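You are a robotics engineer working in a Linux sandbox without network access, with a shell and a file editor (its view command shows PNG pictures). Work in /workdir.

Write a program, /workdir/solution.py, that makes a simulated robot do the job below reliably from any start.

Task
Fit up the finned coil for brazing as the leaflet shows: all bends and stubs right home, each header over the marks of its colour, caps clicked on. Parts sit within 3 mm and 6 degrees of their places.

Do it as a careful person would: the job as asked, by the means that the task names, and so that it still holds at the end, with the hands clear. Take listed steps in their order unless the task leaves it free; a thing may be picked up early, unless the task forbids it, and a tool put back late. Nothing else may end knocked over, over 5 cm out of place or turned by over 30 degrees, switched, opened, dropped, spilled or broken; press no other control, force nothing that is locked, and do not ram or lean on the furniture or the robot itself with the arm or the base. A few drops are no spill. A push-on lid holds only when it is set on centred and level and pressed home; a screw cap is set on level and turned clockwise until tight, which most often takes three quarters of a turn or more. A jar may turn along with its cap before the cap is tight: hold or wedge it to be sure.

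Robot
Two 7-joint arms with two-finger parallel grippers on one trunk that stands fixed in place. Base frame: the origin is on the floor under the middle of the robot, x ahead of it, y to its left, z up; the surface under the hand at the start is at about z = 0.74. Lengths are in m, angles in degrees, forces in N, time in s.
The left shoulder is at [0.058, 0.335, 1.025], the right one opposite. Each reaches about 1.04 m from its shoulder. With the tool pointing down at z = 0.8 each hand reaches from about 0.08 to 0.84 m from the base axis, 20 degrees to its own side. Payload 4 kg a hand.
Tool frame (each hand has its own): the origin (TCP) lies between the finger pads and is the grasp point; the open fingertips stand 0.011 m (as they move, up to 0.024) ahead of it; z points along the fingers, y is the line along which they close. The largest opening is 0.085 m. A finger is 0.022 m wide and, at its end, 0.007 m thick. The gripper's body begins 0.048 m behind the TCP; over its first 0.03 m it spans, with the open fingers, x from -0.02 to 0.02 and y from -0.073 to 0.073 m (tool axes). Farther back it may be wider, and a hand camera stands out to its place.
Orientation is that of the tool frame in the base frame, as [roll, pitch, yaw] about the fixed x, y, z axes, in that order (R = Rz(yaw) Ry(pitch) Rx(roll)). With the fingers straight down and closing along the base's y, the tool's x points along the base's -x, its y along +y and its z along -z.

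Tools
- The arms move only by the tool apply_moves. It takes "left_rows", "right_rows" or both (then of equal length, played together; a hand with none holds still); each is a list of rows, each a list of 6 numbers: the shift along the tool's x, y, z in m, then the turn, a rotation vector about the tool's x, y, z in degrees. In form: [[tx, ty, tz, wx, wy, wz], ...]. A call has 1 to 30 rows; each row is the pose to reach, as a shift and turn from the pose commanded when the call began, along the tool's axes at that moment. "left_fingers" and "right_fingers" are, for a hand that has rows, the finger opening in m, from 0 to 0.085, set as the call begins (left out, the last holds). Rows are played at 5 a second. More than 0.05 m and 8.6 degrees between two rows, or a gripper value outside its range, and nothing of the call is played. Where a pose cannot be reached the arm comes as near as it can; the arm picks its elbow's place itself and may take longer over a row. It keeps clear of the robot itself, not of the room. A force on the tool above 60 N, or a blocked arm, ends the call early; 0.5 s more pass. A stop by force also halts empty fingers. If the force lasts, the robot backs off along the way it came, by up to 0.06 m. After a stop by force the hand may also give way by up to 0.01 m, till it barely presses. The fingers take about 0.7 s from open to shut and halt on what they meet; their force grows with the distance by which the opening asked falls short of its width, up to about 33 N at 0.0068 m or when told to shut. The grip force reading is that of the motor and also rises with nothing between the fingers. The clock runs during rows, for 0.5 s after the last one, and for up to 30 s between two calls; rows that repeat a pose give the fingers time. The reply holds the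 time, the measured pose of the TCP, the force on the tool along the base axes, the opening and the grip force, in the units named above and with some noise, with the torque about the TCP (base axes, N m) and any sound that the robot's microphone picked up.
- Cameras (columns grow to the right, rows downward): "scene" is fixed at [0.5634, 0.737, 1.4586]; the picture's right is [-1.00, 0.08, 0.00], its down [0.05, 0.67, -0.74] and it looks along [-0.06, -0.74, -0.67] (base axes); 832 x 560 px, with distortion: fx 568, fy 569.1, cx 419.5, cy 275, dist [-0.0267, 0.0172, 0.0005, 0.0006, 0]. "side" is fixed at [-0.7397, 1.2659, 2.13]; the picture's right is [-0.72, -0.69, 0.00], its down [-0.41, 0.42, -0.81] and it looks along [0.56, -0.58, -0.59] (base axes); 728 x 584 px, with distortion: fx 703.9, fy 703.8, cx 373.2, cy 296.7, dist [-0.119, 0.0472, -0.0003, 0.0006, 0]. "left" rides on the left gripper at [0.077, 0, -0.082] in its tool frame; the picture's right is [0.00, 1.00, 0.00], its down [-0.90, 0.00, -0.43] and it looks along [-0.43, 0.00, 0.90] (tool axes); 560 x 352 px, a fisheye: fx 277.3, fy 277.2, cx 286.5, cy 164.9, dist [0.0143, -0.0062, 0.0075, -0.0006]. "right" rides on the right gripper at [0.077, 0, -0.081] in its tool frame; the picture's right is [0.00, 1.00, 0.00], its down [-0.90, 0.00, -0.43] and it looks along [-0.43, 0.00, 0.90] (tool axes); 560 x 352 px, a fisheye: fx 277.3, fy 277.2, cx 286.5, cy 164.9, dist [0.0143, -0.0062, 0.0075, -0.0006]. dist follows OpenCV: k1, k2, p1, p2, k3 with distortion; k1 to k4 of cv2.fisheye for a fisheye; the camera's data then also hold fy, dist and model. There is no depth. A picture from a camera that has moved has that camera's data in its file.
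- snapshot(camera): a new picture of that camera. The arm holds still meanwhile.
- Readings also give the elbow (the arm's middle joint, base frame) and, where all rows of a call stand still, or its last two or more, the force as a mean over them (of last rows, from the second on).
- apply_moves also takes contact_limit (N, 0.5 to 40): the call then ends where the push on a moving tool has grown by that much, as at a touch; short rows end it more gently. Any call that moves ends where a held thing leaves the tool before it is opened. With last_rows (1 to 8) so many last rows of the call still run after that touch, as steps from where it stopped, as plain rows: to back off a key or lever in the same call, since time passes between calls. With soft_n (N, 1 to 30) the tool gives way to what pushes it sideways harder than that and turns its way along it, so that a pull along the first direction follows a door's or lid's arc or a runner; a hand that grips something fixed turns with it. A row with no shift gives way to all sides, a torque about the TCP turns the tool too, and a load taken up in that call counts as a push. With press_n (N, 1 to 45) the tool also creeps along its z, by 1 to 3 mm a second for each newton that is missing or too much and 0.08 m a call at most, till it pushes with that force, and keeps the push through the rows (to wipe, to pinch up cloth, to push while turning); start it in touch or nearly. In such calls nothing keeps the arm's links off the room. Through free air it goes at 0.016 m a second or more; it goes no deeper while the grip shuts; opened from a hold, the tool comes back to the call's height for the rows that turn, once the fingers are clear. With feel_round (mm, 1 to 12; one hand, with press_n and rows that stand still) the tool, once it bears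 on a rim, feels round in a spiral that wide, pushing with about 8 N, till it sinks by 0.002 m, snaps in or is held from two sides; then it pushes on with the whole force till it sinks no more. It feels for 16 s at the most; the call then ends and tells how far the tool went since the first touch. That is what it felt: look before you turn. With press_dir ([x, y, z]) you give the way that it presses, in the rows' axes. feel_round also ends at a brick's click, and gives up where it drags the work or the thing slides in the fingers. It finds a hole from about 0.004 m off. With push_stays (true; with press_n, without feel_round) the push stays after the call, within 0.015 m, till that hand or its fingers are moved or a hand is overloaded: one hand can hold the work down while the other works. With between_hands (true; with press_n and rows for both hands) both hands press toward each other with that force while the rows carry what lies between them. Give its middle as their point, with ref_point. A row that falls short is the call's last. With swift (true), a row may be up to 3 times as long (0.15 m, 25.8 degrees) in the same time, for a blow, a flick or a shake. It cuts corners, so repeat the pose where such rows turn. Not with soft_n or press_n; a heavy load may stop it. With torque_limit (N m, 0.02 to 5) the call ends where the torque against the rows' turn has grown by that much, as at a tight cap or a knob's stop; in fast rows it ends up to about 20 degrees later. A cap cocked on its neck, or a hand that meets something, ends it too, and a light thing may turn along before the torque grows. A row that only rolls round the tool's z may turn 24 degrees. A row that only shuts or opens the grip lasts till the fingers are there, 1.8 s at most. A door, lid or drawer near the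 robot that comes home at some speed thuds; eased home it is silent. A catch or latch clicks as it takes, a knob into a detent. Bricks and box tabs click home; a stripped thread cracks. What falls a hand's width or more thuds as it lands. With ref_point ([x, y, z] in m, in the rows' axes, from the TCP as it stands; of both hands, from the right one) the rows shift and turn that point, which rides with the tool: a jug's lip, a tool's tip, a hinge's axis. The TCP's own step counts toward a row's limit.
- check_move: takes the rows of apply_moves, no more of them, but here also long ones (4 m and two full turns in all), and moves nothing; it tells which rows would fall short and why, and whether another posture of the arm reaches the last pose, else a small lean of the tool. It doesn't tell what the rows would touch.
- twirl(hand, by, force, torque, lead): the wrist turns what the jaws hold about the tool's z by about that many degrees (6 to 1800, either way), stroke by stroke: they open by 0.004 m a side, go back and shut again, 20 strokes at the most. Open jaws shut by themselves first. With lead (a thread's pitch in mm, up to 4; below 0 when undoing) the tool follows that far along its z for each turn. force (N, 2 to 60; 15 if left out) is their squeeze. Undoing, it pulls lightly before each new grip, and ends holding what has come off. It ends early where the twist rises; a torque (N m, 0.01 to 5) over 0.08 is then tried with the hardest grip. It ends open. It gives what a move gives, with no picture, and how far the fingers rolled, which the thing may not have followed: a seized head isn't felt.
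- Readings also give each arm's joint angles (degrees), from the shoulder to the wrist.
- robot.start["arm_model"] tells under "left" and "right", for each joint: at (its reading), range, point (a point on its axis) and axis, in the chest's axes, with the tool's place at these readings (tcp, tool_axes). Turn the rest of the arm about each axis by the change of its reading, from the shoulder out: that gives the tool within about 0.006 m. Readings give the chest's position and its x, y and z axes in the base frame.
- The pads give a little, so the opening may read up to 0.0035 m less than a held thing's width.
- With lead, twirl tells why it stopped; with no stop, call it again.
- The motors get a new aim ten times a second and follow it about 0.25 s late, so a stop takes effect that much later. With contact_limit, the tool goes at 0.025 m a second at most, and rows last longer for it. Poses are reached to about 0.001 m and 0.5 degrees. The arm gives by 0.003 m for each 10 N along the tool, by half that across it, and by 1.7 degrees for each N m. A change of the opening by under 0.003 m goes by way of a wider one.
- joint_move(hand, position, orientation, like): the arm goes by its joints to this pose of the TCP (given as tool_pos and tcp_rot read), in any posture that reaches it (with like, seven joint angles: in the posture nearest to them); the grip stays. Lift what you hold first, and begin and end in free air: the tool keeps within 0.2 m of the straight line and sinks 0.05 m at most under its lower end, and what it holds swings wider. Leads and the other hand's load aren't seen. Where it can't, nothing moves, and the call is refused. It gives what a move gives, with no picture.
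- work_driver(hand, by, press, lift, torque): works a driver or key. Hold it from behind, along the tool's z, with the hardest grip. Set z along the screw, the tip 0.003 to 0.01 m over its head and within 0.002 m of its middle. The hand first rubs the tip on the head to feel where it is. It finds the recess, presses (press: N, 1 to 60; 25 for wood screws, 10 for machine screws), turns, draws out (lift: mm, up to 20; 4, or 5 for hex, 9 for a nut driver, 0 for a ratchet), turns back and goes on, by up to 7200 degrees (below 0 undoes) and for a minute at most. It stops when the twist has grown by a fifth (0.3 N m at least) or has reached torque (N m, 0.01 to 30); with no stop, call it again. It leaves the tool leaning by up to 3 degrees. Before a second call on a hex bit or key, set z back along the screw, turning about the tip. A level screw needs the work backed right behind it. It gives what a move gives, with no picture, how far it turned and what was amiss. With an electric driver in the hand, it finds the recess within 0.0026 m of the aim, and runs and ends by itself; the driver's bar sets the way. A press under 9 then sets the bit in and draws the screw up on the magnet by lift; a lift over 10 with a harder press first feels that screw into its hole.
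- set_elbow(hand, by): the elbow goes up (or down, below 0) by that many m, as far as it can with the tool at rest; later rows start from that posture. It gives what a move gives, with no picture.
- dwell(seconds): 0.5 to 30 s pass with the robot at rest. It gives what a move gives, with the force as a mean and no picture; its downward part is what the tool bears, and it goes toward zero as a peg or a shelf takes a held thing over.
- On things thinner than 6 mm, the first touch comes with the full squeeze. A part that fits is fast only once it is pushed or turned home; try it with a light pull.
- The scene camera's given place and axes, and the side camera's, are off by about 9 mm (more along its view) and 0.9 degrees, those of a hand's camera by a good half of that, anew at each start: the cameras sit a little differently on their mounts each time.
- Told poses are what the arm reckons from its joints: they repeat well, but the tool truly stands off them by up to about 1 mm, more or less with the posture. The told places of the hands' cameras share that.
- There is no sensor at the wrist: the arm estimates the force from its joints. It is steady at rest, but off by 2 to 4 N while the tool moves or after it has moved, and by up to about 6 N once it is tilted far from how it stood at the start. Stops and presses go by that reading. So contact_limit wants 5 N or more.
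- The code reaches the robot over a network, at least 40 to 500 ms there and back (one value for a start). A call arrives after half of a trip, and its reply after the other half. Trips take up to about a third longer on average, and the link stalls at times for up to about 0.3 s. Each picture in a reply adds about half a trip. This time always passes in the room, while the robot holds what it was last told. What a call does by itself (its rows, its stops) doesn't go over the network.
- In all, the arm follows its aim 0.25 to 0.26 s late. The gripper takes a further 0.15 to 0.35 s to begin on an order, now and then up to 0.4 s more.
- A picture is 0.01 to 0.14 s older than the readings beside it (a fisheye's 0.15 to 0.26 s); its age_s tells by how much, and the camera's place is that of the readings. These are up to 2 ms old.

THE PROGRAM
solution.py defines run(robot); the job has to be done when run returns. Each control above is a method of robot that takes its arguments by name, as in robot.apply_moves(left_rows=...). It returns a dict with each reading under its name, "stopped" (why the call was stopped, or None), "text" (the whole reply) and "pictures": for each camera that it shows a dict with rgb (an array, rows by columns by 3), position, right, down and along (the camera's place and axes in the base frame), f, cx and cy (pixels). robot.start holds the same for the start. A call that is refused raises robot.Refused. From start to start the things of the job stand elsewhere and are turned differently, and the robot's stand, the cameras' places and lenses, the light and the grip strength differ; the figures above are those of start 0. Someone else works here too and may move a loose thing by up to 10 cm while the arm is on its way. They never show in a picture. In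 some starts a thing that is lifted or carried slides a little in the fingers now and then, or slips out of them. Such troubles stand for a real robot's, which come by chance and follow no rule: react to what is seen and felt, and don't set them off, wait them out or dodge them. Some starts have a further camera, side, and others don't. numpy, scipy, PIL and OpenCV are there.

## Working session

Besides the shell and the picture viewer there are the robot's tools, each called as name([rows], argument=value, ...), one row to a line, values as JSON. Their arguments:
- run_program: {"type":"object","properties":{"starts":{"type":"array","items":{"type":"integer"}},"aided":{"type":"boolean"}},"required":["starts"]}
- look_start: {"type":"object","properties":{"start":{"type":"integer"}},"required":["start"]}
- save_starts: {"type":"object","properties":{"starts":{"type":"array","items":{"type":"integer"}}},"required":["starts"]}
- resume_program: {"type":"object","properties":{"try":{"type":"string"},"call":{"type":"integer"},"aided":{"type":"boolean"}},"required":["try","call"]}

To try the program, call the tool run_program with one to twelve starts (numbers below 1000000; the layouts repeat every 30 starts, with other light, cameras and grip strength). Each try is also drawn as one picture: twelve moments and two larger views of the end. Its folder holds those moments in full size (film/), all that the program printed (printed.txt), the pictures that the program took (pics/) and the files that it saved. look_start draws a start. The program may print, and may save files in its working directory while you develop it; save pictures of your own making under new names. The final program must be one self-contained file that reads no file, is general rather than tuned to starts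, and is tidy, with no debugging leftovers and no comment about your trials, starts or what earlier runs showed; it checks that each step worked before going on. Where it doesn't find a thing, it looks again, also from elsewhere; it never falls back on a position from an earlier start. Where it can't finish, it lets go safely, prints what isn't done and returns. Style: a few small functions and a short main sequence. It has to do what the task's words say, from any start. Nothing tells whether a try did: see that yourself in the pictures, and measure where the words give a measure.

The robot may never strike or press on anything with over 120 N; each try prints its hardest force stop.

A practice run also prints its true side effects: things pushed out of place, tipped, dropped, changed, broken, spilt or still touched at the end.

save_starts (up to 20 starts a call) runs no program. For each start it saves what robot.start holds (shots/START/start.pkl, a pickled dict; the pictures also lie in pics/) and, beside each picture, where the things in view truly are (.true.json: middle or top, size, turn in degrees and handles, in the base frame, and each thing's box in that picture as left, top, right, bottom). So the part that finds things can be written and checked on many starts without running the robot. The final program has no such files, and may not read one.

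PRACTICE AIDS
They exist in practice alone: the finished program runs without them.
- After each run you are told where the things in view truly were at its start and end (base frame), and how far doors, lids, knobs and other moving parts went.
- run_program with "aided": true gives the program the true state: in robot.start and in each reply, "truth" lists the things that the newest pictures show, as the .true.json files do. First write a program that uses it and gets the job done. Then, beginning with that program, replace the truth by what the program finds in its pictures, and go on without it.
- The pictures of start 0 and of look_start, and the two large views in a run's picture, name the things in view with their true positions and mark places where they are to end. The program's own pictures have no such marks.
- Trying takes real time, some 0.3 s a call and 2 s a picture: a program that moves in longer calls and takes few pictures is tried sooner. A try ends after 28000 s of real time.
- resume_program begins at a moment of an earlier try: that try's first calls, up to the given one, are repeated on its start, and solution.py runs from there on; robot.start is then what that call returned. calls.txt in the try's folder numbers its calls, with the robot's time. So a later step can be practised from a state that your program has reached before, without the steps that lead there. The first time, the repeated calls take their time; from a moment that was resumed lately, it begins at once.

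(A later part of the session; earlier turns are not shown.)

```bash
cd /workdir && cat src/e_arm.py src/f_plan.py
```

```text
# ---------------------------------------------------------------- moving

HOVER, BACK_OFF = 0.055, frame(-0.03 * UP)


class Trouble(Exception):
    """Something isn't as expected; place is where to look."""

    def __init__(self, message, place=None):
        super().__init__(message)
        self.place = place


class Terrain:
    """How high things stand over each cell of the bench, widened by a small and by a generous margin, and the wall's y."""
    LOW, CELL, SHAPE = np.array([0.0, -0.9]), 0.002, (600, 900)

    def __init__(self, ground, wall, solids=()):
        self.heights, self.wall = np.full(self.SHAPE, ground, np.float32), wall
        for points in solids:
            np.maximum.at(self.heights, self.cells(points), np.float32(points[:, 2]))
        self.tight, self.loose = (cv2.dilate(self.heights, cv2.getStructuringElement(cv2.MORPH_ELLIPSE, (n, n))) for n in (5, 13))

    @classmethod
    def cells(cls, points):
        cells = np.clip(((points[..., :2] - cls.LOW) / cls.CELL).round().astype(int), 0, np.subtract(cls.SHAPE, 1))
        return cells[..., 0], cells[..., 1]

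    def clearances(self, poses, points):
        """How far points that ride on each pose stay over things, with the small and with the generous margin."""
        points = carry(poses, points)
        return [(points[..., 2] - heights[self.cells(points)]).min(-1) for heights in (self.tight, self.loose)]

    def leeway(self, poses, points):
        """How far they stay off the wall, and off the window sill that stands out of it."""
        points = carry(poses, points)
        return (points[..., 1] - self.wall - 0.01 - 0.04 * ramp(points[..., 2], 1.04, 1.08)).min(-1)


def downwards(x, y, z, heading):
    """The tool pose with the fingers straight down."""
    return frame((x, y, z)) @ turn('z', heading) @ DOWN


class Arm:
    """One arm. It travels by its joints with the elbow up, which keeps the elbow off the wall."""
    UPPER, FORE, HAND = 0.4208, 0.3143, 0.31

    def __init__(self, robot, name, side):
        self.robot, self.name, self.side = robot, name, side
        self.shoulder, self.rest = np.array([0.058, 0.335 * side, 1.025]), downwards(0.28, 0.36 * side, 1.1, 120 * side)
        self.mount, self.gain, self.load, self.shut, self.clicked = np.zeros(6), np.ones(3), None, False, False
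        self.read(robot.start)

    def read(self, reply):
        """Takes in a reply. Returns whether its call was stopped."""
        self.pose = frame(reply[f'{self.name}_tool_pos']) @ turn('xyz', reply[f'{self.name}_tcp_rot'])
        self.opening = reply[f'{self.name}_grip_width']
        self.clicked |= 'snap' in str(reply.get('heard'))
        return bool(reply['stopped'])

    def play(self, poses, fingers=None, **options):
        if fingers is not None:
            options[f'{self.name}_fingers'] = float(fingers)
        rows = [(untwist(np.linalg.inv(self.pose) @ pose) * np.repeat((1, 180 / np.pi), 3)).tolist() for pose in poses]
        return self.read(self.robot.apply_moves(**{f'{self.name}_rows': rows}, **options))

    def move(self, pose, step=0.035, **options):
        """Goes to the pose in a straight line."""
        way = np.r_[pose[:3, 3] - self.pose[:3, 3], untwist(pose @ np.linalg.inv(self.pose))[3:]]
        count = min(int(max(np.linalg.norm(way[:3]) / step, np.linalg.norm(way[3:]) / np.radians(7.5))) + 1, 30)
        return self.play([nudged(self.pose, way * (i + 1) / count) for i in range(count)], **options)

    def settle(self, pose):
        """Goes to a pose close by as exactly as it can."""
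        for _ in range(4):
            if self.move(pose) or (abs(untwist(np.linalg.inv(pose) @ self.pose)) < np.repeat((0.0005, 0.007), 3)).all():
                return

    def hop(self, pose):
        """Goes to the pose by the joints."""
        like = np.insert(self.joints(pose) * (-self.side, 1, 1, self.side, 1, self.side), 2, 0)
        angles = Rotation.from_matrix(pose[:3, :3]).as_euler('xyz', degrees=True)
        return self.read(self.robot.joint_move(hand=self.name, position=pose[:3, 3].tolist(), orientation=angles.tolist(), like=like.tolist()))

    def grip(self, opening):
        self.shut = opening == 0
        self.play([self.pose], opening)

    def release(self):
        """Opens, backs away along the fingers and rises."""
        self.grip(min(self.opening + GAP, 0.085))
        self.load, back = None, self.pose @ BACK_OFF
        self.play([self.pose @ frame(-0.012 * UP), back, back, raised(back, 0.012), raised(back, 0.03)])

    def lower(self, pose, force):
        """Comes straight down towards the pose until it bears on something. Returns how high over the pose that is."""
        if self.pose[2, 3] < pose[2, 3] + 0.04:
            self.move(raised(self.pose, pose[2, 3] + 0.04 - self.pose[2, 3]), 0.01)
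        self.settle(raised(pose, 0.04))
        self.move(raised(pose, -0.015), 0.003, contact_limit=force)
        return self.pose[2, 3] - pose[2, 3]

    def look(self):
        return View(self.robot.snapshot(camera=self.name)['pictures'][self.name], self.pose, self.opening, self.mount, self.gain)

    def joints(self, poses):
        """For each tool pose: the shoulder's swing and lift, the elbow's fold, and the wrist's sway, bend and roll."""
        x, y, z = np.moveaxis(poses[..., :3, 3] - self.HAND * poses[..., :3, 2] - self.shoulder, -1, 0)
        fold = np.arccos(np.clip((x * x + y * y + z * z - self.UPPER ** 2 - self.FORE ** 2) / (2 * self.UPPER * self.FORE), -1, 1))
        swing = np.arctan2(y, x)
        lift = np.arctan2(np.hypot(x, y), z) - np.arctan2(self.FORE * np.sin(fold), self.UPPER + self.FORE * np.cos(fold))
        hinge = np.stack([-np.sin(swing), np.cos(swing), 0 * swing], -1)
        forearm = np.cross(hinge, UP) * np.sin(lift + fold)[..., None] + UP * np.cos(lift + fold)[..., None]
        wrist = np.stack([np.cross(hinge, forearm), hinge, forearm], -2) @ poses[..., :3, :3]
        sway, roll = np.arctan2(wrist[..., 1, 2], wrist[..., 0, 2]), np.arctan2(-wrist[..., 2, 1], wrist[..., 2, 0])
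        return np.degrees(np.stack([swing, lift, fold, sway, np.arccos(np.clip(wrist[..., 2, 2], -1, 1)), roll], -1))

    def tool_pose(self, swing, lift, fold, sway, bend, roll):
        return (frame(self.shoulder) @ turn('ZY', (swing, lift)) @ frame(self.UPPER * UP) @ turn('y', fold) @ frame(self.FORE * UP)
                @ turn('ZYZ', (sway, bend, roll + 180)) @ frame(self.HAND * UP))

    def strain(self, poses, slack=0):
        """What it costs the arm to take each pose; infinite where it can't. slack widens its joints' ranges."""
        angles = self.joints(poses)
        apart = np.linalg.norm(poses[..., :2, 3] - 0.15 * poses[..., :2, 2] - self.rest[:2, 3] * (1, -1), axis=-1) > 0.24
        able = apart & ((angles + slack > (-90, -15, 19, -100, 15, -166)) & (angles - slack < (90, 90, 139, 100, 111, 166))).all(-1)
        cost = 1.5 * ramp(angles[..., 2], 50, 19) + 2 * ramp(abs(angles[..., 5]), 120, 166) + ramp(abs(angles[..., 3]), 30, 100)
        return np.where(able, cost + 12 * ramp(poses[..., 2, 2], -0.65, -0.3), np.inf)

    def route(self, goal, terrain, opening):
        """Stations that lead over everything, from above the tool to above the goal; None if there are none.

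        Where the plain way is out of reach, it passes closer to things, by shorter hops, and then with the arm drawn in.
        """
        start, end, points = self.joints(self.pose), self.joints(goal), gripper_points(round(max(self.opening, opening), 3))
        if self.load:
            points = np.r_[points, carry(self.load.pose, self.load.kind.skin[::3])]
        for margin, stride, pull in ((1, 4, 0), (1, 4, 0.4), (0, 1, 0), (0, 1, 0.4), (0, 1, 0.8)):
            hops = int(((abs(end - start) / (3, 3, 4, 5, 5, 15)).max() + 10 * pull) / stride) + 1
            along = np.linspace(0, 1, hops * stride + 1)[:, None]
            angles = start + (end - start) * along
            angles[:, 1:5] += ((10, 95, 0, 75) - angles[:, 1:5]) * pull * np.sin(np.pi * along)
            poses = np.array([self.tool_pose(*row) for row in angles])
            leeway = terrain.leeway(poses, points)
            poses[1:-1, 1, 3] += ndimage.maximum_filter1d(min(0.02, leeway[0], leeway[-1]) - leeway, 2 * stride + 1)[1:-1].clip(0)
            need = ndimage.maximum_filter1d(poses[:, 2, 3] + 0.03 - terrain.clearances(poses, points)[margin], 2 * stride + 1)
            poses[:, 2, 3] = np.maximum(poses[:, 2, 3], np.minimum(np.maximum.accumulate(need), np.maximum.accumulate(need[::-1])[::-1]))
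            if np.isfinite(self.strain(poses[1:], 4)).all() and self.joints(poses[0])[2] > 10:
                return poses[::stride]
        return None

    def travel(self, goal, terrain, opening=None):
        """Lifts, goes over everything and comes down to the goal."""
        stations = self.route(goal, terrain, opening or 0)
        if stations is None:
            raise Trouble(f'the {self.name} arm has no clear way')
        stopped = self.move(stations[0], fingers=opening) or any(map(self.hop, stations[1:])) or self.move(goal)
        if stopped or np.linalg.norm(self.pose[:3, 3] - goal[:3, 3]) > 0.015:
            raise Trouble(f'the {self.name} arm was held up, or lost its load', self.pose[:3, 3])


# ---------------------------------------------------------------- planning

Move = collections.namedtuple('Move', 'cost arm part start grasp width goal direct')


def tool_costs(arms, tools, width, terrain, give=0.003):
    """What it costs each arm to come down to each tool pose with open fingers; infinite where it can't.

    The hand may seem to sink into things by up to give.
    """
    costs = np.array([arm.strain(tools) + arm.strain(raised(tools, HOVER)) for arm in arms])
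    able, points = np.isfinite(costs).any(0), gripper_points(round(width + GAP, 3))
    (tight, loose), leeway = terrain.clearances(tools[able], points), terrain.leeway(raised(tools[able] @ BACK_OFF, 0.03), points[::5])
    costs[:, able] += np.where((tight > -give) & (leeway > 0), 3000 * (0.001 - tight).clip(0) + 3 * (loose < 0), np.inf)
    return costs


def stage_costs(arms, stages, grasps, terrain, whim, give=0.003):
    """The costs by stage, arm, grasp and pose; a stage is a choice of poses for the part. whim varies them from try to try."""
    return np.stack([tool_costs(arms, stages @ grasp, width, terrain, give) + cost + whim * np.random.random()
                     for grasp, width, cost in grasps], 1).transpose(2, 0, 1, 3)


def first_move(arms, part, stages, grasps, costs):
    """The first move of the cheapest way from the first stage to the second, maybe by others."""
    legs = costs.min(3)[:, None] + costs.min(3) + 8
    total, ahead = dijkstra(legs.min((2, 3)), indices=1, return_predecessors=True)
    if np.isinf(total[0]):
        return Move(np.inf, *[None] * 7)
    arm, grasp = np.unravel_index(legs[0, ahead[0]].argmin(), legs.shape[2:])
    start, end = (stages[i, costs[i, arm, grasp].argmin()] for i in (0, ahead[0]))
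    return Move(total[0], arms[arm], part, start, *grasps[grasp][:2], end, ahead[0] == 1)


def plan(arms, part, goal, terrain, spots=(), whim=0):
    """The first move towards the goal. The part may be set down on one of the spots, to be gripped anew.

    A grip that closes along the line of its two feet lets it swivel, so that is a poor one to fit it with.
    """
    kind = part.kind
    stages = np.array([part.pose, goal, *kind.rests(spots)])[:, None] @ kind.twins
    costs = stage_costs(arms, stages, kind.grasps, terrain, whim)
    costs[1] += [[15 * abs(grasp[0, 1])] for grasp, _, _ in kind.grasps]
    return first_move(arms, part, stages, kind.grasps, costs)


def plan_rescue(arms, part, terrain, spots, whim):
    """A move that pinches the part from above, across any stretch of it, and brings it to one of the spots as it lies."""
    kind, grasps = part.kind, []
    for core in kind.cores[1::3]:
        point, along = carry(part.pose, core[:3])[0], part.pose[:3, :3] @ core[3:6]
        for heading in bearing(along) + np.arange(0, 360, 180 if abs(along[2]) < 0.9 else 45):
            place = np.linalg.inv(part.pose) @ frame(point) @ turn('z', heading)
            grasps += [(place @ grasp, width, cost + 30 * np.linalg.norm(core[:3] - kind.heart))
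                       for grasp, width, cost in pinches((0, 0, 0), 'y', 2 * core[6], (0.006, 0.002), range(-40, 41, 20))]
    goals = [frame((*spot, 0)) @ kind.lowered(turn('z', yaw) @ part.pose, BENCH) for spot in spots for yaw in range(0, 360, 90)]
    stages, grasps = np.array([[part.pose] * len(goals), goals]), kind.usable(grasps, np.outer((0, 0.015, 0.03), part.pose[2, :3]))
    return first_move(arms, part, stages, grasps, stage_costs(arms, stages, grasps, terrain, whim, 0.012))._replace(direct=False)
```

```bash
cd /workdir && cat src/g_job.py src/z_dev.py; cat off.py; cat sub.py
```

```text
# ---------------------------------------------------------------- the job

# Where the right hand looks from (x, y, heading); the left one mirrors it.
SURVEY = ((0.25, -0.08, -60), (0.28, -0.28, -60), (0.45, -0.30, -60), (0.50, -0.05, -20), (0.60, -0.10, -120), (0.45, -0.30, -120),
          (0.65, -0.20, -150), (0.65, -0.30, -195), (0.55, 0.0, -210), (0.60, -0.30, -245), (0.45, -0.30, -270), (0.32, -0.15, -190))
ROUNDS = 14


def feel_in(arm, home):
    """Lowers the held part onto its seat. Returns whether it has sunk past the rims.

    A part that stops high may have missed or may have slid in the fingers, so the rims' height is then felt with the part itself.
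    """
    rims, height = SOCKET_DEPTH, arm.lower(home, 10)
    if height > SOCKET_DEPTH / 2:
        rims = max(height, arm.lower(home @ frame((0, 0.008, 0)), 8))
        arm.lower(home, 10)
    for reach in (6, 11, None):
        if arm.pose[2, 3] < home[2, 3] + rims - SOCKET_DEPTH / 2 or arm.clicked:
            return True
        if reach:
            arm.play([arm.pose] * 4, press_n=12, press_dir=(-arm.pose[2, :3]).tolist(), feel_round=reach)
    return False


def push_home(arm, kind):
    """Pushes the gripped part right down. Returns whether that is done, which for a cap takes a click."""
    for force in (20, 32):
        arm.move(raised(arm.pose, -force / 1000), 0.002, contact_limit=force)
        if kind.colour == COPPER or arm.clicked:
            return True
    return False


class Job:
    """What is known of the bench, and the steps that work on it. whim grows with each trouble and varies the next try."""

    def __init__(self, robot):
        self.arms = Arm(robot, 'right', -1), Arm(robot, 'left', 1)
        self.ground, self.wall, self.bare = 1.0, -0.45, np.zeros((0, 2))
        self.coil, self.boxes, self.parts, self.whim = None, [], [], 0

    @property
    def filled(self):
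        return [part.seat for part in self.parts if part.seat]

    @property
    def empty(self):
        return [seat for seat in SEATS if seat not in self.filled]

    def in_seat(self, seat):
        return Part(seat.kind, self.coil @ seat.pose, seat, sure=True)

    def covered(self, part):
        return any(other.covers(part) for other in self.parts)

    def terrain(self, but=None):
        if self.coil is None:
            return Terrain(self.ground, self.wall)
        solids = [carry(part.pose, part.kind.skin) for part in self.parts if part is not but]
        return Terrain(self.ground, self.wall, [carry(self.coil, COIL_TOP), *solids])

    def screened(self, views, but=None):
        """The views, blind wherever something known shows."""
        known = [Part(SOCKETS, self.coil)] + [part for part in self.parts if part is not but]
        return [view.past(self.boxes, known) for view in views]

    def stand_by(self):
        """Takes both arms from wherever they stand, high over the bench, to their resting places."""
        for arm in self.arms:
            arm.move(raised(arm.pose, 1.12 - arm.pose[2, 3]))
            arm.hop(arm.rest)

    def park(self, but=None):
        for arm in self.arms:
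            if arm is not but and np.linalg.norm(arm.pose - arm.rest) > 0.05:
                arm.travel(arm.rest, self.terrain(), 0.085)

    def look_from(self, arm, choices):
        """Yields a view for each list of poses, from the first of them that the arm can take."""
        self.park(but=arm)
        terrain = self.terrain()
        for poses in map(np.array, choices):
            poses[:, 2, 3] += np.maximum(0, 0.03 - terrain.clearances(poses, gripper_points(0.085))[1])
            able = np.isfinite(arm.strain(poses, 3)) & (poses[:, 2, 3] < 1.1) & (terrain.leeway(poses, gripper_points(0.085)) > 0)
            for pose in poses[able]:
                if arm.route(pose, terrain, 0.085) is not None:
                    arm.travel(pose, terrain, 0.085)
                    yield arm.look()
                    break

    def look_round(self, point):
        """Views of a point from all sides."""
        leans = sorted(itertools.product((0, -15, 15, -30, 30), repeat=2), key=np.linalg.norm)
        return list(self.look_from(self.arms[int(point[1] > 0)], [
            [frame(point) @ turn('xy', lean) @ downwards(0, 0, 0.11, heading) @ frame((0.03, 0, 0)) @ turn('y', -10) for lean in leans]
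            for heading in range(36, 360, 72)]))

    def survey(self, place=None):
        """Looks over the whole bench, and closely at the place, and finds everything anew."""
        views = []
        if self.coil is None:
            self.stand_by()
        for arm in self.arms:
            stops = SURVEY + np.random.uniform(-1, 1, (len(SURVEY), 3)) * (0.02, 0.02, 10) * min(self.whim, 2)
            views += self.look_from(arm, [[downwards(x, y, 1.05, heading)] for x, y, heading in stops * (1, -arm.side, -arm.side)])
        if place is not None:
            views += self.look_round(np.r_[place[:2], RIMS])
        self.find_work(views)
        self.check_seats([view.past(self.boxes) for view in views])
        wanted = collections.Counter(seat.kind for seat in SEATS) - collections.Counter(part.kind for part in self.parts)
        for top, thorough in ((PLATE, False), (RIMS + 0.1, True)):
            if wanted.total():
                self.parts += find_parts(self.screened(views), wanted, (*AREA[0], BENCH), (*AREA[1], top), thorough)
        self.map_ground(self.screened(views))

    def find_work(self, views):
        coil = find_coil(views)
        if coil is None:
            raise Trouble('the coil is not in sight')
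        if self.coil is None:
            calibrate(views, coil)
        self.coil = fit(close_to(views, coil[:2, 3], 0.3), assembly(*self.filled), coil, FLAT, (8, 6, 4, 3, 3))[0]
        self.boxes = [(self.coil, *COIL_BOX)]
        leaflet = find_leaflet([view.past(self.boxes) for view in views])
        if leaflet is None:
            raise Trouble('the leaflet is not in sight')
        self.boxes.append((leaflet, *LEAFLET_BOX))

    def home_share(self, views, seat):
        """The share of a part's outline that shows in the seat; none if the part stands off it."""
        pose, others = self.coil @ seat.pose, assembly(*[other for other in self.filled if other is not seat])
        views = [view.among(others, self.coil) for view in close_to(views, pose[:2, 3], 0.3)]
        found, share = fit(views, seat.kind, pose, SEATED, (5, 3, 3))
        return share if seat.kind.gap(pose, found) < 0.004 else 0

    def check_seats(self, views):
        """Keeps the fitted parts that are still home, and notes a part that has fallen into the next seat."""
        self.parts = [self.in_seat(seat) for seat in self.filled]
        for part in self.parts[::-1]:
            if not self.covered(part) and self.home_share(views, part.seat) < 0.35:
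                self.parts.remove(part)
        self.parts += [Part(seat.kind, self.coil @ seat.pose, sure=True) for seat in self.empty[:1] if self.home_share(views, seat) > 0.65]

    def map_ground(self, views):
        """Maps the trays, the leaflet, the wall, and spots that are sure to lie on the bench."""
        trays, leaflet = list(find_trays(views)), carry(self.boxes[1][0], LEAFLET_ROOM)
        known = np.vstack([*trays, carry(self.coil, COIL_TOP), leaflet[leaflet[:, 2] < TRAY]])[:, :2]
        self.wall = find_wall(views, min(known[:, 1].min() - 0.02, -0.42))
        self.ground = Terrain(BENCH, self.wall, [*trays, leaflet]).heights
        self.bare = fill((known[:, 0].min() + 0.04, self.wall + 0.12), known.max(0) - 0.05, 0.01)

    def free_spots(self, part):
        """Spots of the bench, well apart, with room for the part; two in easy reach of each arm."""
        room = ndimage.distance_transform_edt(self.terrain(but=part).heights < BENCH + 0.001)[Terrain.cells(self.bare)] * Terrain.CELL
        roomy, spots = room > np.linalg.norm((part.kind.skin - part.kind.heart)[:, :2], axis=1).max() + 0.006, []
        comfort = 10 * np.minimum(room, (self.bare[:, 1] - self.wall) / 2).clip(0, 0.1) + 0.1 * self.whim * np.random.random(len(room))
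        for arm in self.arms * 2:
            worth = 2 * roomy + comfort - ramp(np.linalg.norm(self.bare - arm.shoulder[:2], axis=1), 0.58, 0.72)
            spots.append(self.bare[(worth - sum(np.linalg.norm(self.bare - spot, axis=1) < 0.12 for spot in spots)).argmax()])
        return spots

    def inspect(self, part):
        """Finds a loose part anew from close by."""
        views = self.screened(self.look_round(part.heart), but=part)
        low = np.maximum(part.heart - 0.09, (-1, -1, BENCH))
        found = list(find_parts(views, collections.Counter([part.kind]), low, part.heart + (0.09, 0.09, 0.06), True))
        if not found:
            raise Trouble(f'a {part.kind.name} is not where it was', part.heart)
        part.pose, part.sure = found[0].pose, True

    def plan_for(self, part, seat):
        """The first move of the part to the seat or, failing that, to a free spot."""
        if not part.sure:
            self.inspect(part)
        goal, terrain, spots = self.coil @ seat.pose, self.terrain(but=part), self.free_spots(part)
        if part.kind is seat.kind and not part.seat:
            for stops, limit in (((), 24), (spots, 120)):
                move = plan(self.arms, part, goal, terrain, stops, self.whim)
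                if move.cost < limit:
                    return move
        return plan_rescue(self.arms, part, terrain, spots, self.whim)

    def choose(self, seat):
        """The next move towards filling the seat. Parts astray on the coil go first; what is in a part's way is moved aside."""
        goal, loose = self.coil @ seat.pose, [part for part in self.parts if not part.seat]
        parts = [part for part in loose if part.heart[2] > PLATE] or [part for part in loose if part.kind is seat.kind]
        if not parts:
            raise Trouble(f'no loose {seat.kind.name} is in sight', self.coil[:2, 3] + np.random.uniform(-0.22, 0.22, 2))
        first = min(parts, key=lambda part: (self.covered(part), plan(self.arms, part, goal, self.terrain(but=part)).cost))
        movable = loose + [part for part in self.parts if part.seat and part.kind.colour == COPPER and not self.covered(part)]
        distance = {part: np.linalg.norm(part.heart - first.heart) for part in movable}
        for part in sorted((p for p in movable if distance[p] < 0.1), key=lambda p: (self.covered(p), not p.covers(first), distance[p])):
            move = self.plan_for(part, seat)
            if np.isfinite(move.cost):
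                return move
        raise Trouble(f'no grip leads the {first.kind.name} to its place', first.heart)

    def take_hold(self, move):
        """Grips the part where it lies. Returns it, with its pose in the tool's frame."""
        arm, part = move.arm, move.part
        self.park(but=arm)
        closing = (move.start @ move.grasp)[:3, 1]
        back = unit(UP - closing[2] * closing)
        arm.travel(frame(HOVER * back) @ move.start @ move.grasp, self.terrain(), move.width + GAP)
        pose, share = fit(self.screened([arm.look()], but=part), part.kind, move.start, NEAR, (8, 5, 3, 3))
        if share < 0.45 or part.kind.gap(pose, move.start) > 0.006:
            raise Trouble(f'a {part.kind.name} is not where it was', part.heart)
        arm.settle(frame(0.035 * back) @ pose @ move.grasp)
        arm.move(pose @ move.grasp, 0.005, contact_limit=8)
        arm.grip(0)
        if not -0.0035 < arm.opening - move.width < 0.006:
            raise Trouble(f'the fingers missed the {part.kind.name}', part.heart)
        held = Part(part.kind, np.linalg.inv(arm.pose) @ pose)
        held.pose[1, 3], arm.clicked = np.linalg.inv(move.grasp)[1, 3], False
        return held

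    def present(self, move, held):
        """Lifts the held part and carries it over its goal. Returns the tool's pose at that goal."""
        arm, tool = move.arm, move.goal @ np.linalg.inv(held.pose)
        if arm.move(raised(arm.pose, 0.016), 0.004, contact_limit=14):
            raise Trouble(f'the {held.kind.name} does not come up', move.part.heart)
        self.parts.remove(move.part)
        arm.load = held
        arm.travel(raised(tool, HOVER), self.terrain())
        if arm.opening < move.width - 0.0035:
            raise Trouble(f'the {held.kind.name} slipped out', move.goal[:3, 3])
        return tool

    def set_down(self, arm, tool):
        arm.lower(tool, 6)
        self.parts.append(Part(arm.load.kind, arm.pose @ arm.load.pose))
        arm.release()

    def insert(self, arm, home):
        """Takes a last look at the coil, puts the held part in and pushes it home."""
        kind, view = arm.load.kind, arm.look().past(parts=[Part(arm.load.kind, arm.pose @ arm.load.pose)])
        coil, share = fit([view], assembly(*self.filled), self.coil, STEADY, (8, 5, 3, 3))
        if share < 0.3:
            raise Trouble('the coil is not where it was')
        if not (feel_in(arm, coil @ np.linalg.inv(self.coil) @ home) and push_home(arm, kind)):
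            raise Trouble(f'the {kind.name} does not go home', home[:3, 3])

    def fill_next(self):
        """Fills the first empty seat, by way of as many moves as that takes."""
        for _ in range(8):
            seat = self.empty[0]
            move = self.choose(seat)
            held = self.take_hold(move)
            if not move.direct:
                self.set_down(move.arm, self.present(move, held))
                continue
            if seat.kind.gap(move.goal, move.start) < 0.003:
                push_home(move.arm, seat.kind)
                self.parts.remove(move.part)
            else:
                self.insert(move.arm, self.present(move, held))
            self.parts.append(self.in_seat(seat))
            return move.arm.release()
        raise Trouble(f'the {seat.kind.name} does not come to rest as it should')

    def let_go(self):
        """Sets down whatever a hand still holds, on a free spot."""
        for arm in self.arms:
            if arm.load and arm.opening > 0.005:
                terrain, stops = self.terrain(), np.array(arm.load.kind.rests(self.free_spots(arm.load)))[:, None] @ arm.load.kind.twins
                tools = stops.reshape(-1, 4, 4) @ np.linalg.inv(arm.load.pose)
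                tool = tools[(tool_costs([arm], tools, arm.opening, terrain)[0] + 5 * tools[:, 2, 2] - 5 * abs(stops[..., 2, 2].ravel())).argmin()]
                arm.travel(raised(tool, HOVER), terrain)
                self.set_down(arm, tool)
            elif arm.shut:
                arm.release()


def run(robot):
    job, place = Job(robot), None
    for _ in range(ROUNDS):
        try:
            job.let_go()
            job.survey(place)
            if not job.empty:
                break
            for _ in job.empty:
                job.fill_next()
            place = None
        except (Trouble, robot.Refused) as trouble:
            print('Looking again:', trouble)
            place, job.whim = getattr(trouble, 'place', None), min(job.whim + 1, 4)
    for step in (job.let_go, job.park):
        with contextlib.suppress(Trouble, robot.Refused):
            step()
    missing = collections.Counter(seat.kind.name for seat in job.empty)
    print(f'Not fitted: {dict(missing)}' if missing else 'All parts are home.')


# ---- dev logging
import pickle as _pk, time as _time, traceback as _tb
np.set_printoptions(suppress=True,linewidth=200)
_LOG=[]; _EV=[]; _T0=_time.time(); _OUT=open('dev.txt','w')
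def _p(*a): print(*a,file=_OUT,flush=True)
def _tag():
    return '/'.join(f.name for f in _tb.extract_stack() if f.name in ('survey','inspect','look_round','take_hold','present','insert','set_down','let_go','home_share'))
_look=Arm.look
def _mylook(self):
    v=_look(self); v.n=len(_LOG); p=dict(v.lens); p['rgb']=cv2.imencode('.png',p['rgb'])[1]
    _LOG.append((_tag(),self.name,self.pose.copy(),self.opening,p,self.mount,self.gain)); return v
Arm.look=_mylook
_fit=fit
def fit(views,shape,pose,spread,*a,**k):
    P,sh=_fit(views,shape,pose,spread,*a,**k); t=_tag(); who=_tb.extract_stack()[-2].name
    if who in ('take_hold','insert','home_share','find_work'):
        d=np.r_[(P-pose)[:3,3]*1e3,np.degrees(untwist(P@np.linalg.inv(pose))[3:])]
        n=getattr(shape,'name','coil'); _EV.append((who,n,[v.n for v in views],pose,P,sh))
        _p(f'   {who} {n} v{views[0].n if len(views)==1 else "*"} share {sh:.2f} d',np.round(d,1),f'gap {shape.gap(pose,P)*1e3:.1f}' if n!='coil' else '')
    return P,sh
_read=Arm.read
def _myread(self,r):
    out=_read(self,r); who=[f.name for f in _tb.extract_stack()]
    if r.get('stopped') and 'lower' not in who or r.get('heard') or who[-3] in('feel_in','grip') or who[-4]=='push_home':
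        _p('     ',r['time_s'],'/'.join(w for w in who if w in('take_hold','present','push_home','insert','set_down','let_go','feel_in','grip','release','settle','travel')),np.round(self.pose[:3,3],4),'F',r[self.name+'_ft_force'],'w',self.opening,(r.get('stopped') or '')[8:75],r.get('heard') or '')
    _ELB.append(r[self.name+'_elbow'][1]); _CALLS.append((r['time_s'],self.name,self.pose,r[self.name+'_joint angles'],r[self.name+'_elbow'],self.opening,_tag(),who[-2],r.get('truth'),(r[self.name+'_ft_force'],(r.get('stopped') or '')[:90])))
    return out
_ELB=[]; _CALLS=[]; _TRUTH={}
Arm.read=_myread
_choose=Job.choose
def _mychoose(self,seat):
    m=_choose(self,seat); st,en=[np.degrees(np.arccos(-(q@m.grasp)[2,2].clip(-1,1))) for q in (m.start,m.goal)]
    _p(f'seat {SEATS.index(seat)} {m.part.kind.name}{" FITTED" if m.part.seat else ""} {m.arm.name} cost {m.cost:.1f} direct {m.direct} from',np.round(m.start[:3,3],4),f'lean {np.degrees(np.arccos(np.clip(m.start[2,2],-1,1))):.0f} tool lean {st:.0f}/{en:.0f} home z {(m.goal@m.grasp)[2,3]:.4f} real {_time.time()-_T0:.0f}')
    return m
Job.choose=_mychoose
_survey=Job.survey
def _mysurvey(self,spot=None):
    n=len(_LOG); _survey(self,spot); self.loose=[p for p in self.parts if not p.seat]
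    _EV.append(('survey',list(range(n,len(_LOG))),self.coil,self.boxes,[(p.kind.name,p.pose) for p in self.loose],[SEATS.index(s) for s in self.filled]))
    _p(f'SURVEY v{n}-{len(_LOG)-1} filled {len(self.filled)} loose {len(self.loose)} real {_time.time()-_T0:.0f}',[(p.kind.name,np.round(p.pose[:3,3],3).tolist(),round(np.degrees(np.arccos(np.clip(p.pose[2,2],-1,1))))) for p in self.loose if p.pose[2,2]<.999 or len(self.loose)<4 or not p.sure])
Job.survey=_mysurvey
_inspect=Job.inspect
def _myinspect(self,part):
    n=len(_LOG); P=part.pose; _inspect(self,part); _EV.append(('inspect',part.kind.name,list(range(n,len(_LOG))),P,part.pose,0))
    _p(f'   inspect {part.kind.name} v{n}-{len(_LOG)-1} lean',*[round(np.degrees(np.arccos(np.clip(q[2,2],-1,1)))) for q in (P,part.pose)],f'gap {part.kind.gap(P,part.pose)*1e3:.1f}')
Job.inspect=_myinspect
_lower=Arm.lower
def _mylower(self,pose,force):
    h=_lower(self,pose,force); _p(f'   lower {_tag()} {h*1e3:.1f} off',np.round((self.pose-pose)[:2,3]*1e3,1)); return h
Arm.lower=_mylower
_ti=Trouble.__init__
def _myti(self,m,spot=None): _ti(self,m,spot); _p('TROUBLE',m,spot,'after v',len(_LOG)-1)
Trouble.__init__=_myti
_run=run
def run(robot):
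    _snap=robot.snapshot
    def snap(**k):
        r=_snap(**k); _TRUTH[len(_LOG)]=r.get('truth'); return r
    robot.snapshot=snap
    try: _run(robot)
    finally:
        _pk.dump((_LOG,_EV,_CALLS,_TRUTH),open('log.pkl','wb')); print(f'views {len(_LOG)} real {_time.time()-_T0:.0f} cpu {_time.process_time():.0f} mem {__import__("resource").getrusage(0).ru_maxrss//1024} elbow {min(_ELB):.2f}')
import pickle,glob,sys,time,os
import numpy as np
from tools import truth,save
exec(''.join(open(f).read() for f in sorted(glob.glob('/workdir/src/[a-y]_*.py'))))
Part.spot=property(lambda p:p.heart[:2])
np.set_printoptions(precision=3,suppress=True,linewidth=220)
def survey(s):
    L=pickle.load(open(f'/workdir/sv/{s}.pkl','rb')); M={h:(np.zeros(6),np.ones(3)) for h in ('right','left')}
    return [View(p,T,w,*M[h]) for h,T,w,p in L],M
STARTS=sorted(int(os.path.basename(f)[:-4]) for f in glob.glob('/workdir/sv/*.pkl'))
def yaw(T): return np.degrees(np.arctan2(T[1,0],T[0,0]))
def calibrated(s):
    V,M=survey(s); f=f'/workdir/tmp/cal{s}.pkl'
    if not os.path.exists(f):
        T=find_coil(V); calibrate(V,T); T=fit(close_to(V,T[:2,3],.4),SOCKETS,T,FLAT)[0]; Lf=find_leaflet([v.past([(T,*COIL_BOX)]) for v in V]); pickle.dump((T,Lf,M),open(f,'wb'))
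        return V,T,Lf
    T,Lf,M0=pickle.load(open(f,'rb'))
    for h in M: M[h][0][:]=M0[h][0]; M[h][1][:]=M0[h][1]
    for v in V: v.develop()
    return V,T,Lf
def tilt(T): return np.degrees(np.arccos(np.clip(T[2,2],-1,1)))
def drawbox(im,v,T,lo,hi,col=(0,255,0),k=1):
    c=lattice(*zip(lo,hi))
    for a,b in itertools.combinations(c,2):
        if (a!=b).sum()==1:
            P=carry(T,np.linspace(a,b,20)); uv=v.pixels(P)
            cv2.polylines(im,[(uv*k).round().astype(np.int32)],False,col,1)
def drawshape(im,v,kind,T,col=(0,255,0),k=1,o=(0,0),screens=()):
    P=outline(v,kind,T,2)[0]
    if len(P):
        for q in (v.pixels(P)-o+.5)*k-.5: cv2.circle(im,tuple(q.round().astype(int)),0,col,-1)
def true_parts(s):
    out=[]
    for t in truth(s)[1:]:
        k=[k for k in KINDS if t['name'].startswith(k.name)]
        if k and t['tilt']==0:
            k=k[0]; out.append((k,frame(t['centre'])@turn('z',t['yaw'])@frame((0,0,-(0.031 if k is STUB else 0.027)))))
    return out
KN={k.name:k for k in KINDS}
def found(s): return [Part(KN[n],P) for n,P in pickle.load(open(f'/workdir/tmp/parts{s}.pkl','rb'))]
def crop(v,kind,P,size=200,what='rgb',draw=True,span=None):
    uv=v.pixels(carry(P,kind.skin)); c=(uv.max(0)+uv.min(0))/2; k=min(8,0.85*size/np.ptp(uv,axis=0).max()) if span is None else span
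    o=c-size/2/k
    src=np.clip(v.lens['rgb']*1.3,0,255).astype(np.uint8) if what=='rgb' else (np.clip(np.dstack([v.colours[...,0]+v.colours[...,1],v.colours[...,0]*.8,v.colours[...,2]]),0,1)*255).astype(np.uint8)
    im=cv2.warpAffine(src,np.array([[k,0,k*(.5-o[0])-.5],[0,k,k*(.5-o[1])-.5]]),(size,size),flags=cv2.INTER_CUBIC)
    if draw:
        X,n,off,w=outline(v,kind,P,3)
        for q,ww,of in zip((v.pixels(X)-o+.5)*k-.5,w,off): cv2.circle(im,tuple(q.round().astype(int)),0,(0,255,0) if ww>.5 and abs(of)<1.2 else (255,0,255),-1)
    return im
def bestviews(V,kind,P,n):
    c=carry(P,kind.heart)[0]
    V=[v for v in V if v.sees(carry(P,kind.skin[::20]))[0].mean()>.8]
    return sorted(V,key=lambda v:np.linalg.norm(v.camera[:3,3]-c))[:n]
def sheet(rows,name='a'):
    w=max(len(r) for r in rows); save(name,np.vstack([np.hstack(r+[r[0]*0]*(w-len(r))) for r in rows if r]))
def runlog(name):
    L,E=pickle.load(open(f'/workdir/runs/{name}/log.pkl','rb'))[:2]; V=[]
    class Lazy:
        def __len__(s): return len(L)
        def __getitem__(s,i):
            if isinstance(i,list): return [s[j] for j in i]
            tag,h,T,w,p,m,g=L[i]; p=dict(p); p['rgb']=cv2.imdecode(p['rgb'],1); v=View(p,T,w,m,g); v.tag=tag; v.name=h; return v
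    return Lazy(),E
class R0: start=__import__('tools').load(0)
def job_at(name,k=-1):
    """Job as after the k-th survey of a run (ground from that survey's views)."""
    V,E=runlog(name); e=[e for e in E if e[0]=='survey'][k]; J=Job(R0); J.coil,J.boxes=e[2],e[3]
    J.parts=[J.in_seat(SEATS[i]) for i in e[5]]+[Part(KN[n],P,sure=True) for n,P in e[4]]
    f=f'/workdir/tmp/g_{name}_{e[1][0]}.pkl'
    if os.path.exists(f): J.ground,J.bare,J.wall=pickle.load(open(f,'rb'))
    else:
        J.map_ground(J.screened(V[e[1]])); pickle.dump((J.ground,J.bare,J.wall),open(f,'wb'))
    for a in J.arms: a.pose=a.rest
    return J,V,E
def calls(name): return pickle.load(open(f'/workdir/runs/{name}/log.pkl','rb'))[2]
def sub(f,a,b):
    f='/workdir/src/'+f+'.py'; s=open(f).read(); assert s.count(a)==1,(f,a,s.count(a)); open(f,'w').write(s.replace(a,b))
```

```bash
cd /workdir && ls runs | tail -20; for d in runs/019*; do echo $d; done; tail -40 runs/019*19*/dev.txt | cut -c1-220
```

```text
017_start7
017_start9
018_start11
018_start12
018_start13
018_start15
018_start16
018_start17
018_start18
018_start2
018_start29
018_start5
018_start6
018_start7
019_start19
019_start20
019_start22
019_start23
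019_start24
019_start25
runs/019_start19
runs/019_start20
runs/019_start22
runs/019_start23
runs/019_start24
runs/019_start25
   lower insert -2.4 off [-0.3  0.2]
      1372.5 insert/push_home [0.4967 0.2946 0.8841] F [-1.3, -2.9, 0.8] w 0.0156 in row 8 (left hand): the force on the tool changed by as much as w 
      1373.8 release/grip [0.4967 0.2947 0.884 ] F [-1.0, -2.2, -0.3] w 0.0312  
seat 14 stub right cost 8.3 direct True from [ 0.4326 -0.3242  0.7379] lean 0 tool lean 0/0 home z 0.8875 real 856
   take_hold stub v104 share 0.69 d [-1.3 -0.8  0.  -0.1  0.1 -0. ] gap 1.5
      1404.8 take_hold/grip [ 0.4314 -0.3253  0.7956] F [-1.7, 0.7, -2.2] w 0.0156  
   insert coil v105 share 0.74 d [ 1.8 -0.9  0.  -0.   0.   0. ] 
   lower insert -1.9 off [-1.1  0.6]
      1422.7 insert/push_home [ 0.4809 -0.0084  0.8857] F [-3.2, 0.0, 1.0] w 0.0156 in row 8 (right hand): the force on the tool changed by as much as  
      1423.9 release/grip [ 0.482  -0.0088  0.8856] F [-0.8, -0.8, 0.0] w 0.0312  
seat 15 stub right cost 8.7 direct True from [ 0.6508 -0.2358  0.7376] lean 0 tool lean 0/0 home z 0.8875 real 886
   take_hold stub v106 share 0.54 d [-1.3  0.5 -0.   0.  -0.1  0. ] gap 1.5
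      1446.0 take_hold/grip [ 0.6493 -0.2354  0.7943] F [-0.3, 1.0, -1.6] w 0.0156  
   insert coil v107 share 0.75 d [ 1.2 -1.   0.  -0.   0.   0.1] 
   lower insert -1.0 off [-0.8  0.7]
      1470.8 insert/push_home [0.5798 0.0027 0.8856] F [-1.1, 1.0, 0.1] w 0.0156 in row 10 (right hand): the force on the tool changed by as much as 
      1472.0 release/grip [0.5805 0.0016 0.8846] F [0.9, 0.1, -1.7] w 0.0312  
seat 16 red header left cost 12.8 direct True from [ 0.5195 -0.1412  0.7487] lean 0 tool lean 0/0 home z 0.9205 real 915
   take_hold red header v108 share 0.77 d [-0.6  0.9  0.1  0.1 -0.  -0.3] gap 1.3
      1504.4 take_hold/grip [ 0.5192 -0.1399  0.7912] F [-1.3, -0.5, 2.0] w 0.0216  
   insert coil v109 share 0.81 d [ 0.1 -0.5  0.  -0.   0.   0. ] 
   lower insert 14.9 off [ 0.3 -0.1]
   lower insert 15.1 off [0.8 0.4]
   lower insert 15.0 off [0.4 0.2]
      1552.1 insert/feel_in [0.4409 0.2831 0.9352] F [-1.0, -2.5, 6.9] w 0.0216  
      1568.9 insert/feel_in [0.4368 0.2796 0.9345] F [0.3, -2.7, 9.0] w 0.0216  
TROUBLE the red header does not go home [0.44644014 0.28979559 0.92037055] after v 109
TROUBLE the left arm has no clear way None after v 109
TROUBLE the left arm has no clear way None after v 109
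TROUBLE the left arm has no clear way None after v 109
TROUBLE the left arm has no clear way None after v 109
TROUBLE the left arm has no clear way None after v 109
TROUBLE the left arm has no clear way None after v 109
TROUBLE the left arm has no clear way None after v 109
TROUBLE the left arm has no clear way None after v 109
TROUBLE the left arm has no clear way None after v 109
TROUBLE the left arm has no clear way None after v 109
TROUBLE the left arm has no clear way None after v 109
TROUBLE the left arm has no clear way None after v 109
TROUBLE the left arm has no clear way None after v 109
```

```bash
cd /workdir && cat c39.py c32.py c31.py c5.py c36.py c26.py
```

```text
from off import *
import off,c38
from multiprocessing import Pool
REV={31,33,54,55,57,59,63,64,65,67}; UPS={34,56,58,60,61,62,66}
def label(i,d):
    if i in UPS: return -UP
    if i in (24,25,27,28,29): return np.array([np.cos(np.radians(-7.5)),np.sin(np.radians(-7.5)),0])
    return d[3][:3,2]*(-1 if i in REV else 1)
def spreads(views,pose,height,facing):
    disc=carry(pose,height*UP+np.vstack([r*ring(UP,16) for r in (.003,.006,.009)])); o=[]
    for v in views:
        seen,px=v.sees(disc)
        if seen.all() and facing*unit(v.camera[:3,3]-disc[0])@pose[:3,2]>.35: o.append(np.ptp(np.percentile(np.log(v.rgb[px].sum(1)+12),(15,85))))
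    return np.round(o,2)
def one(i):
    d=c38.D[i]; k=KN[d[2]]; z=label(i,d); info=[]
    def fr(views,kind,starts,enough):
        fits=[fit(views,kind,s,FREE) for s in starts]; M=[merit(views,kind,*f) for f in fits]
        good=[(m,f) for m,f in zip(M,fits) if f[0][:3,2]@z>.85]; bad=[m for m,f in zip(M,fits) if f[0][:3,2]@z<.7]
        P,sh=_fr(views,kind,starts,enough)
        g=max(good,key=lambda x:x[0]) if good else (0,(P,0))
        info.append(f'err {np.degrees(np.arccos(np.clip(P[:3,2]@z,-1,1))):3.0f} t{tilt(P):3.0f} share {sh:.2f} margin {g[0]-max(bad+[0]):.2f} closed {spreads(views,g[1][0],CAP_HEIGHT,1)} open {spreads(views,g[1][0],0,-1)}'); return P,sh
    off.fit_resting=fr; h=Part(k,d[3]).heart
    list(find_parts(c38.capviews(d),collections.Counter([k]),np.maximum(h-.05,(-1,-1,BENCH)),h+.04,True))
    return f'{i:2d} {d[0][4:]} {k.name[:4]} '+info[0]
_fr=fit_resting
if __name__=='__main__':
    for o in Pool(2).imap(one,range(len(c38.D))): print(o)
from off import *
from multiprocessing import Pool
def one(name):
    V,E=runlog(name); out=[]; J=Job(R0); n=0; seen=set()
    for e in E:
        if e[0]=='survey': J.coil,J.boxes=e[2],e[3]; J.parts=[J.in_seat(SEATS[i]) for i in e[5]]+[Part(KN[n],P) for n,P in e[4]]
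        if e[0]=='inspect' and e[2] and (FILTER in e[1]):
            k=KN[e[1]]; part=Part(k,e[3]); key=(e[1],*(part.heart*100).round())
            if key in seen or len(seen)>9: continue
            seen.add(key); t0=time.time()
            keep=J.parts; J.parts=[p for p in keep if p.seat or (p.kind is k and np.linalg.norm(p.heart-part.heart)>.02) or KINDS.index(p.kind)>KINDS.index(k)>1 or ('header' in p.kind.name and k.colour==COPPER and p.kind is not k)]
            views=J.screened(V[e[2]]); J.parts=keep
            F=list(find_parts(views,collections.Counter([k]),np.maximum(part.heart-.09,(-1,-1,BENCH)),part.heart+(.09,.09,.06),True))
            P=F[0].pose if F else e[4]; g=k.gap(P,e[4]); dt=abs(tilt(P)-tilt(e[4]))
            odd=not F or g>.002 or (dt>10 and k is not STUB)
            txt=f'{name[4:]} v{e[2][0]} {k.name} t{tilt(e[4]):.0f}->'+(f'{tilt(P):.0f} gap {g*1e3:.1f}' if F else 'NONE')+f' {time.time()-t0:.0f}s'
            ims=None
            if odd:
                ims=[crop(v,k,P,size=150,span=(3.2 if 'cap' in k.name else None)) for v in views][:4]; ims+=[ims[0]*0]*(4-len(ims)); cv2.putText(ims[0],f'{name[9:]} v{e[2][0]} t{tilt(e[4]):.0f}>{tilt(P):.0f}',(2,12),0,.4,(255,255,0),1)
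            out.append((txt,ims))
    return out
FILTER=sys.argv[1]
if __name__=='__main__':
    names=sys.argv[2:] or sorted(os.path.basename(os.path.dirname(f)) for f in glob.glob('runs/01[5-9]_*/log.pkl')); rows=[]
    for out in Pool(2).imap(one,names):
        print(' | '.join(t for t,_ in out),flush=True); rows+=[i for _,i in out if i]
    rows=[sum(rows[i:i+2],[]) for i in range(0,len(rows),2)]
    if rows: sheet(rows)
from off import *
# redo surveys of a run offline: run:k ...  (k = survey index or v<first view>)
rows=[]
for a in sys.argv[1:]:
    name,k=a.split(':'); V,E=runlog(name); S=[e for e in E if e[0]=='survey']; k=[e[1][0] for e in S].index(int(k[1:])) if k[0]=='v' else int(k); e=S[k]
    J=Job(R0); J.coil,J.boxes=e[2],e[3]; J.parts=[J.in_seat(SEATS[i]) for i in e[5]]; views=V[e[1]]; t0=time.time()
    J.check_seats([v.past(J.boxes) for v in views]); wanted=collections.Counter(s.kind for s in SEATS)-collections.Counter(p.kind for p in J.parts); n=[len(J.parts)]
    for top,th in ((PLATE,False),(RIMS+.1,True)):
        if wanted.total(): J.parts+=find_parts(J.screened(views),wanted,(*AREA[0],BENCH),(*AREA[1],top),th)
        n.append(len(J.parts))
    print(a,f'filled {len(e[5])} old loose {len(e[4])} ->',n,f'{time.time()-t0:.0f}s',[(p.kind.name,p.heart.round(3).tolist(),round(tilt(p.pose)),J.covered(p)) for p in J.parts if not p.seat and (not p.sure or J.covered(p) or p.heart[2]>PLATE) and not('cap' in p.kind.name and abs(p.heart[2]-.769)<.004)],flush=True)
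    for p in J.parts:
        if not p.seat and p.kind.colour==COPPER and (tilt(p.pose)>15 or p.heart[2]>PLATE):
            r=[crop(v,p.kind,p.pose,size=200) for v in best_views([v.past(J.boxes) for v in views],carry(p.pose,p.kind.cores[:,:3]),3)]; cv2.putText(r[0],a[4:],(2,12),0,.45,(255,255,0),1); rows.append(r)
rows=[sum(rows[i:i+2],[]) for i in range(0,len(rows),2)]
if rows: sheet(rows)
from off import *
from multiprocessing import Pool
def one(s):
    V,T,Lf=calibrated(s); sc=[(T,*COIL_BOX),(Lf,*LEAFLET_BOX)]
    t0=time.time(); V=[v.past(sc) for v in V]
    F=list(find_parts(V,collections.Counter(x.kind for x in SEATS),(*AREA[0],BENCH+.004),(*AREA[1],PLATE),False)); tr=truth(s)
    t1=time.time(); G=list(find_trays([v.past(parts=F) for v in V]))
    o=f'{s} {t1-t0:.0f}s {time.time()-t1:.0f}s n={len(F)} trays={len(G)}'
    for p in F:
        k,P=p.kind,p.pose
        mid=carry(P,(k.skin.min(0)+k.skin.max(0))/2)[0]
        cand=[t for t in tr if t['name'].startswith(k.name)]
        t=min(cand,key=lambda t:np.linalg.norm(mid-t['centre'])) if cand else None
        e=np.linalg.norm(mid-t['centre']) if t else 1
        if (e<.003 and t['tilt']==0 or e>.02) and tilt(P)<1: continue
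        o+=f' {k.name[:1]+k.name.split()[-1][:2]}(t{tilt(P):.0f} '+(f'T{t["tilt"]} e{e*1e3:.1f})' if e<.02 else f'z{P[2,3]:.3f})')
    pickle.dump([(p.kind.name,p.pose) for p in F],open(f'tmp/parts{s}.pkl','wb')); pickle.dump(G,open(f'tmp/trays{s}.pkl','wb'))
    return o
if __name__=='__main__':
    for o in Pool(2).imap(one,list(map(int,sys.argv[1:])) or STARTS): print(o,flush=True)
from off import *
# show views of a run big: run:view...
ims=[]
for a in sys.argv[1:]:
    n,*ii=a.split(':'); V,E=runlog(n)
    for i in ii:
        v=V[int(i)]; im=cv2.resize(v.lens['rgb'],None,fx=1.15,fy=1.15); cv2.putText(im,f'{n[4:]} v{i} {v.tag}',(4,16),0,.5,(255,255,0),1); ims.append(im)
sheet([ims[i:i+2] for i in range(0,len(ims),2)])
from off import *
# crops round the result of inspect events: run:firstview[:firstview...]
rows=[]
for a in sys.argv[1:]:
    name,*ii=a.split(':'); V,E=runlog(name)
    for i in ii:
        e=[e for e in E if e[0]=='inspect' and e[2] and e[2][0]==int(i)][0]; k=KN[e[1]]
        r=[crop(v,k,e[4],size=200,span=(4 if 'cap' in k.name else 1.3)) for v in V[e[2]+[e[2][-1]+1]]]; cv2.putText(r[0],f'{name[4:]} v{i} t{tilt(e[4]):.0f}',(2,12),0,.45,(255,255,0),1); rows.append(r)
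sheet(rows)
```

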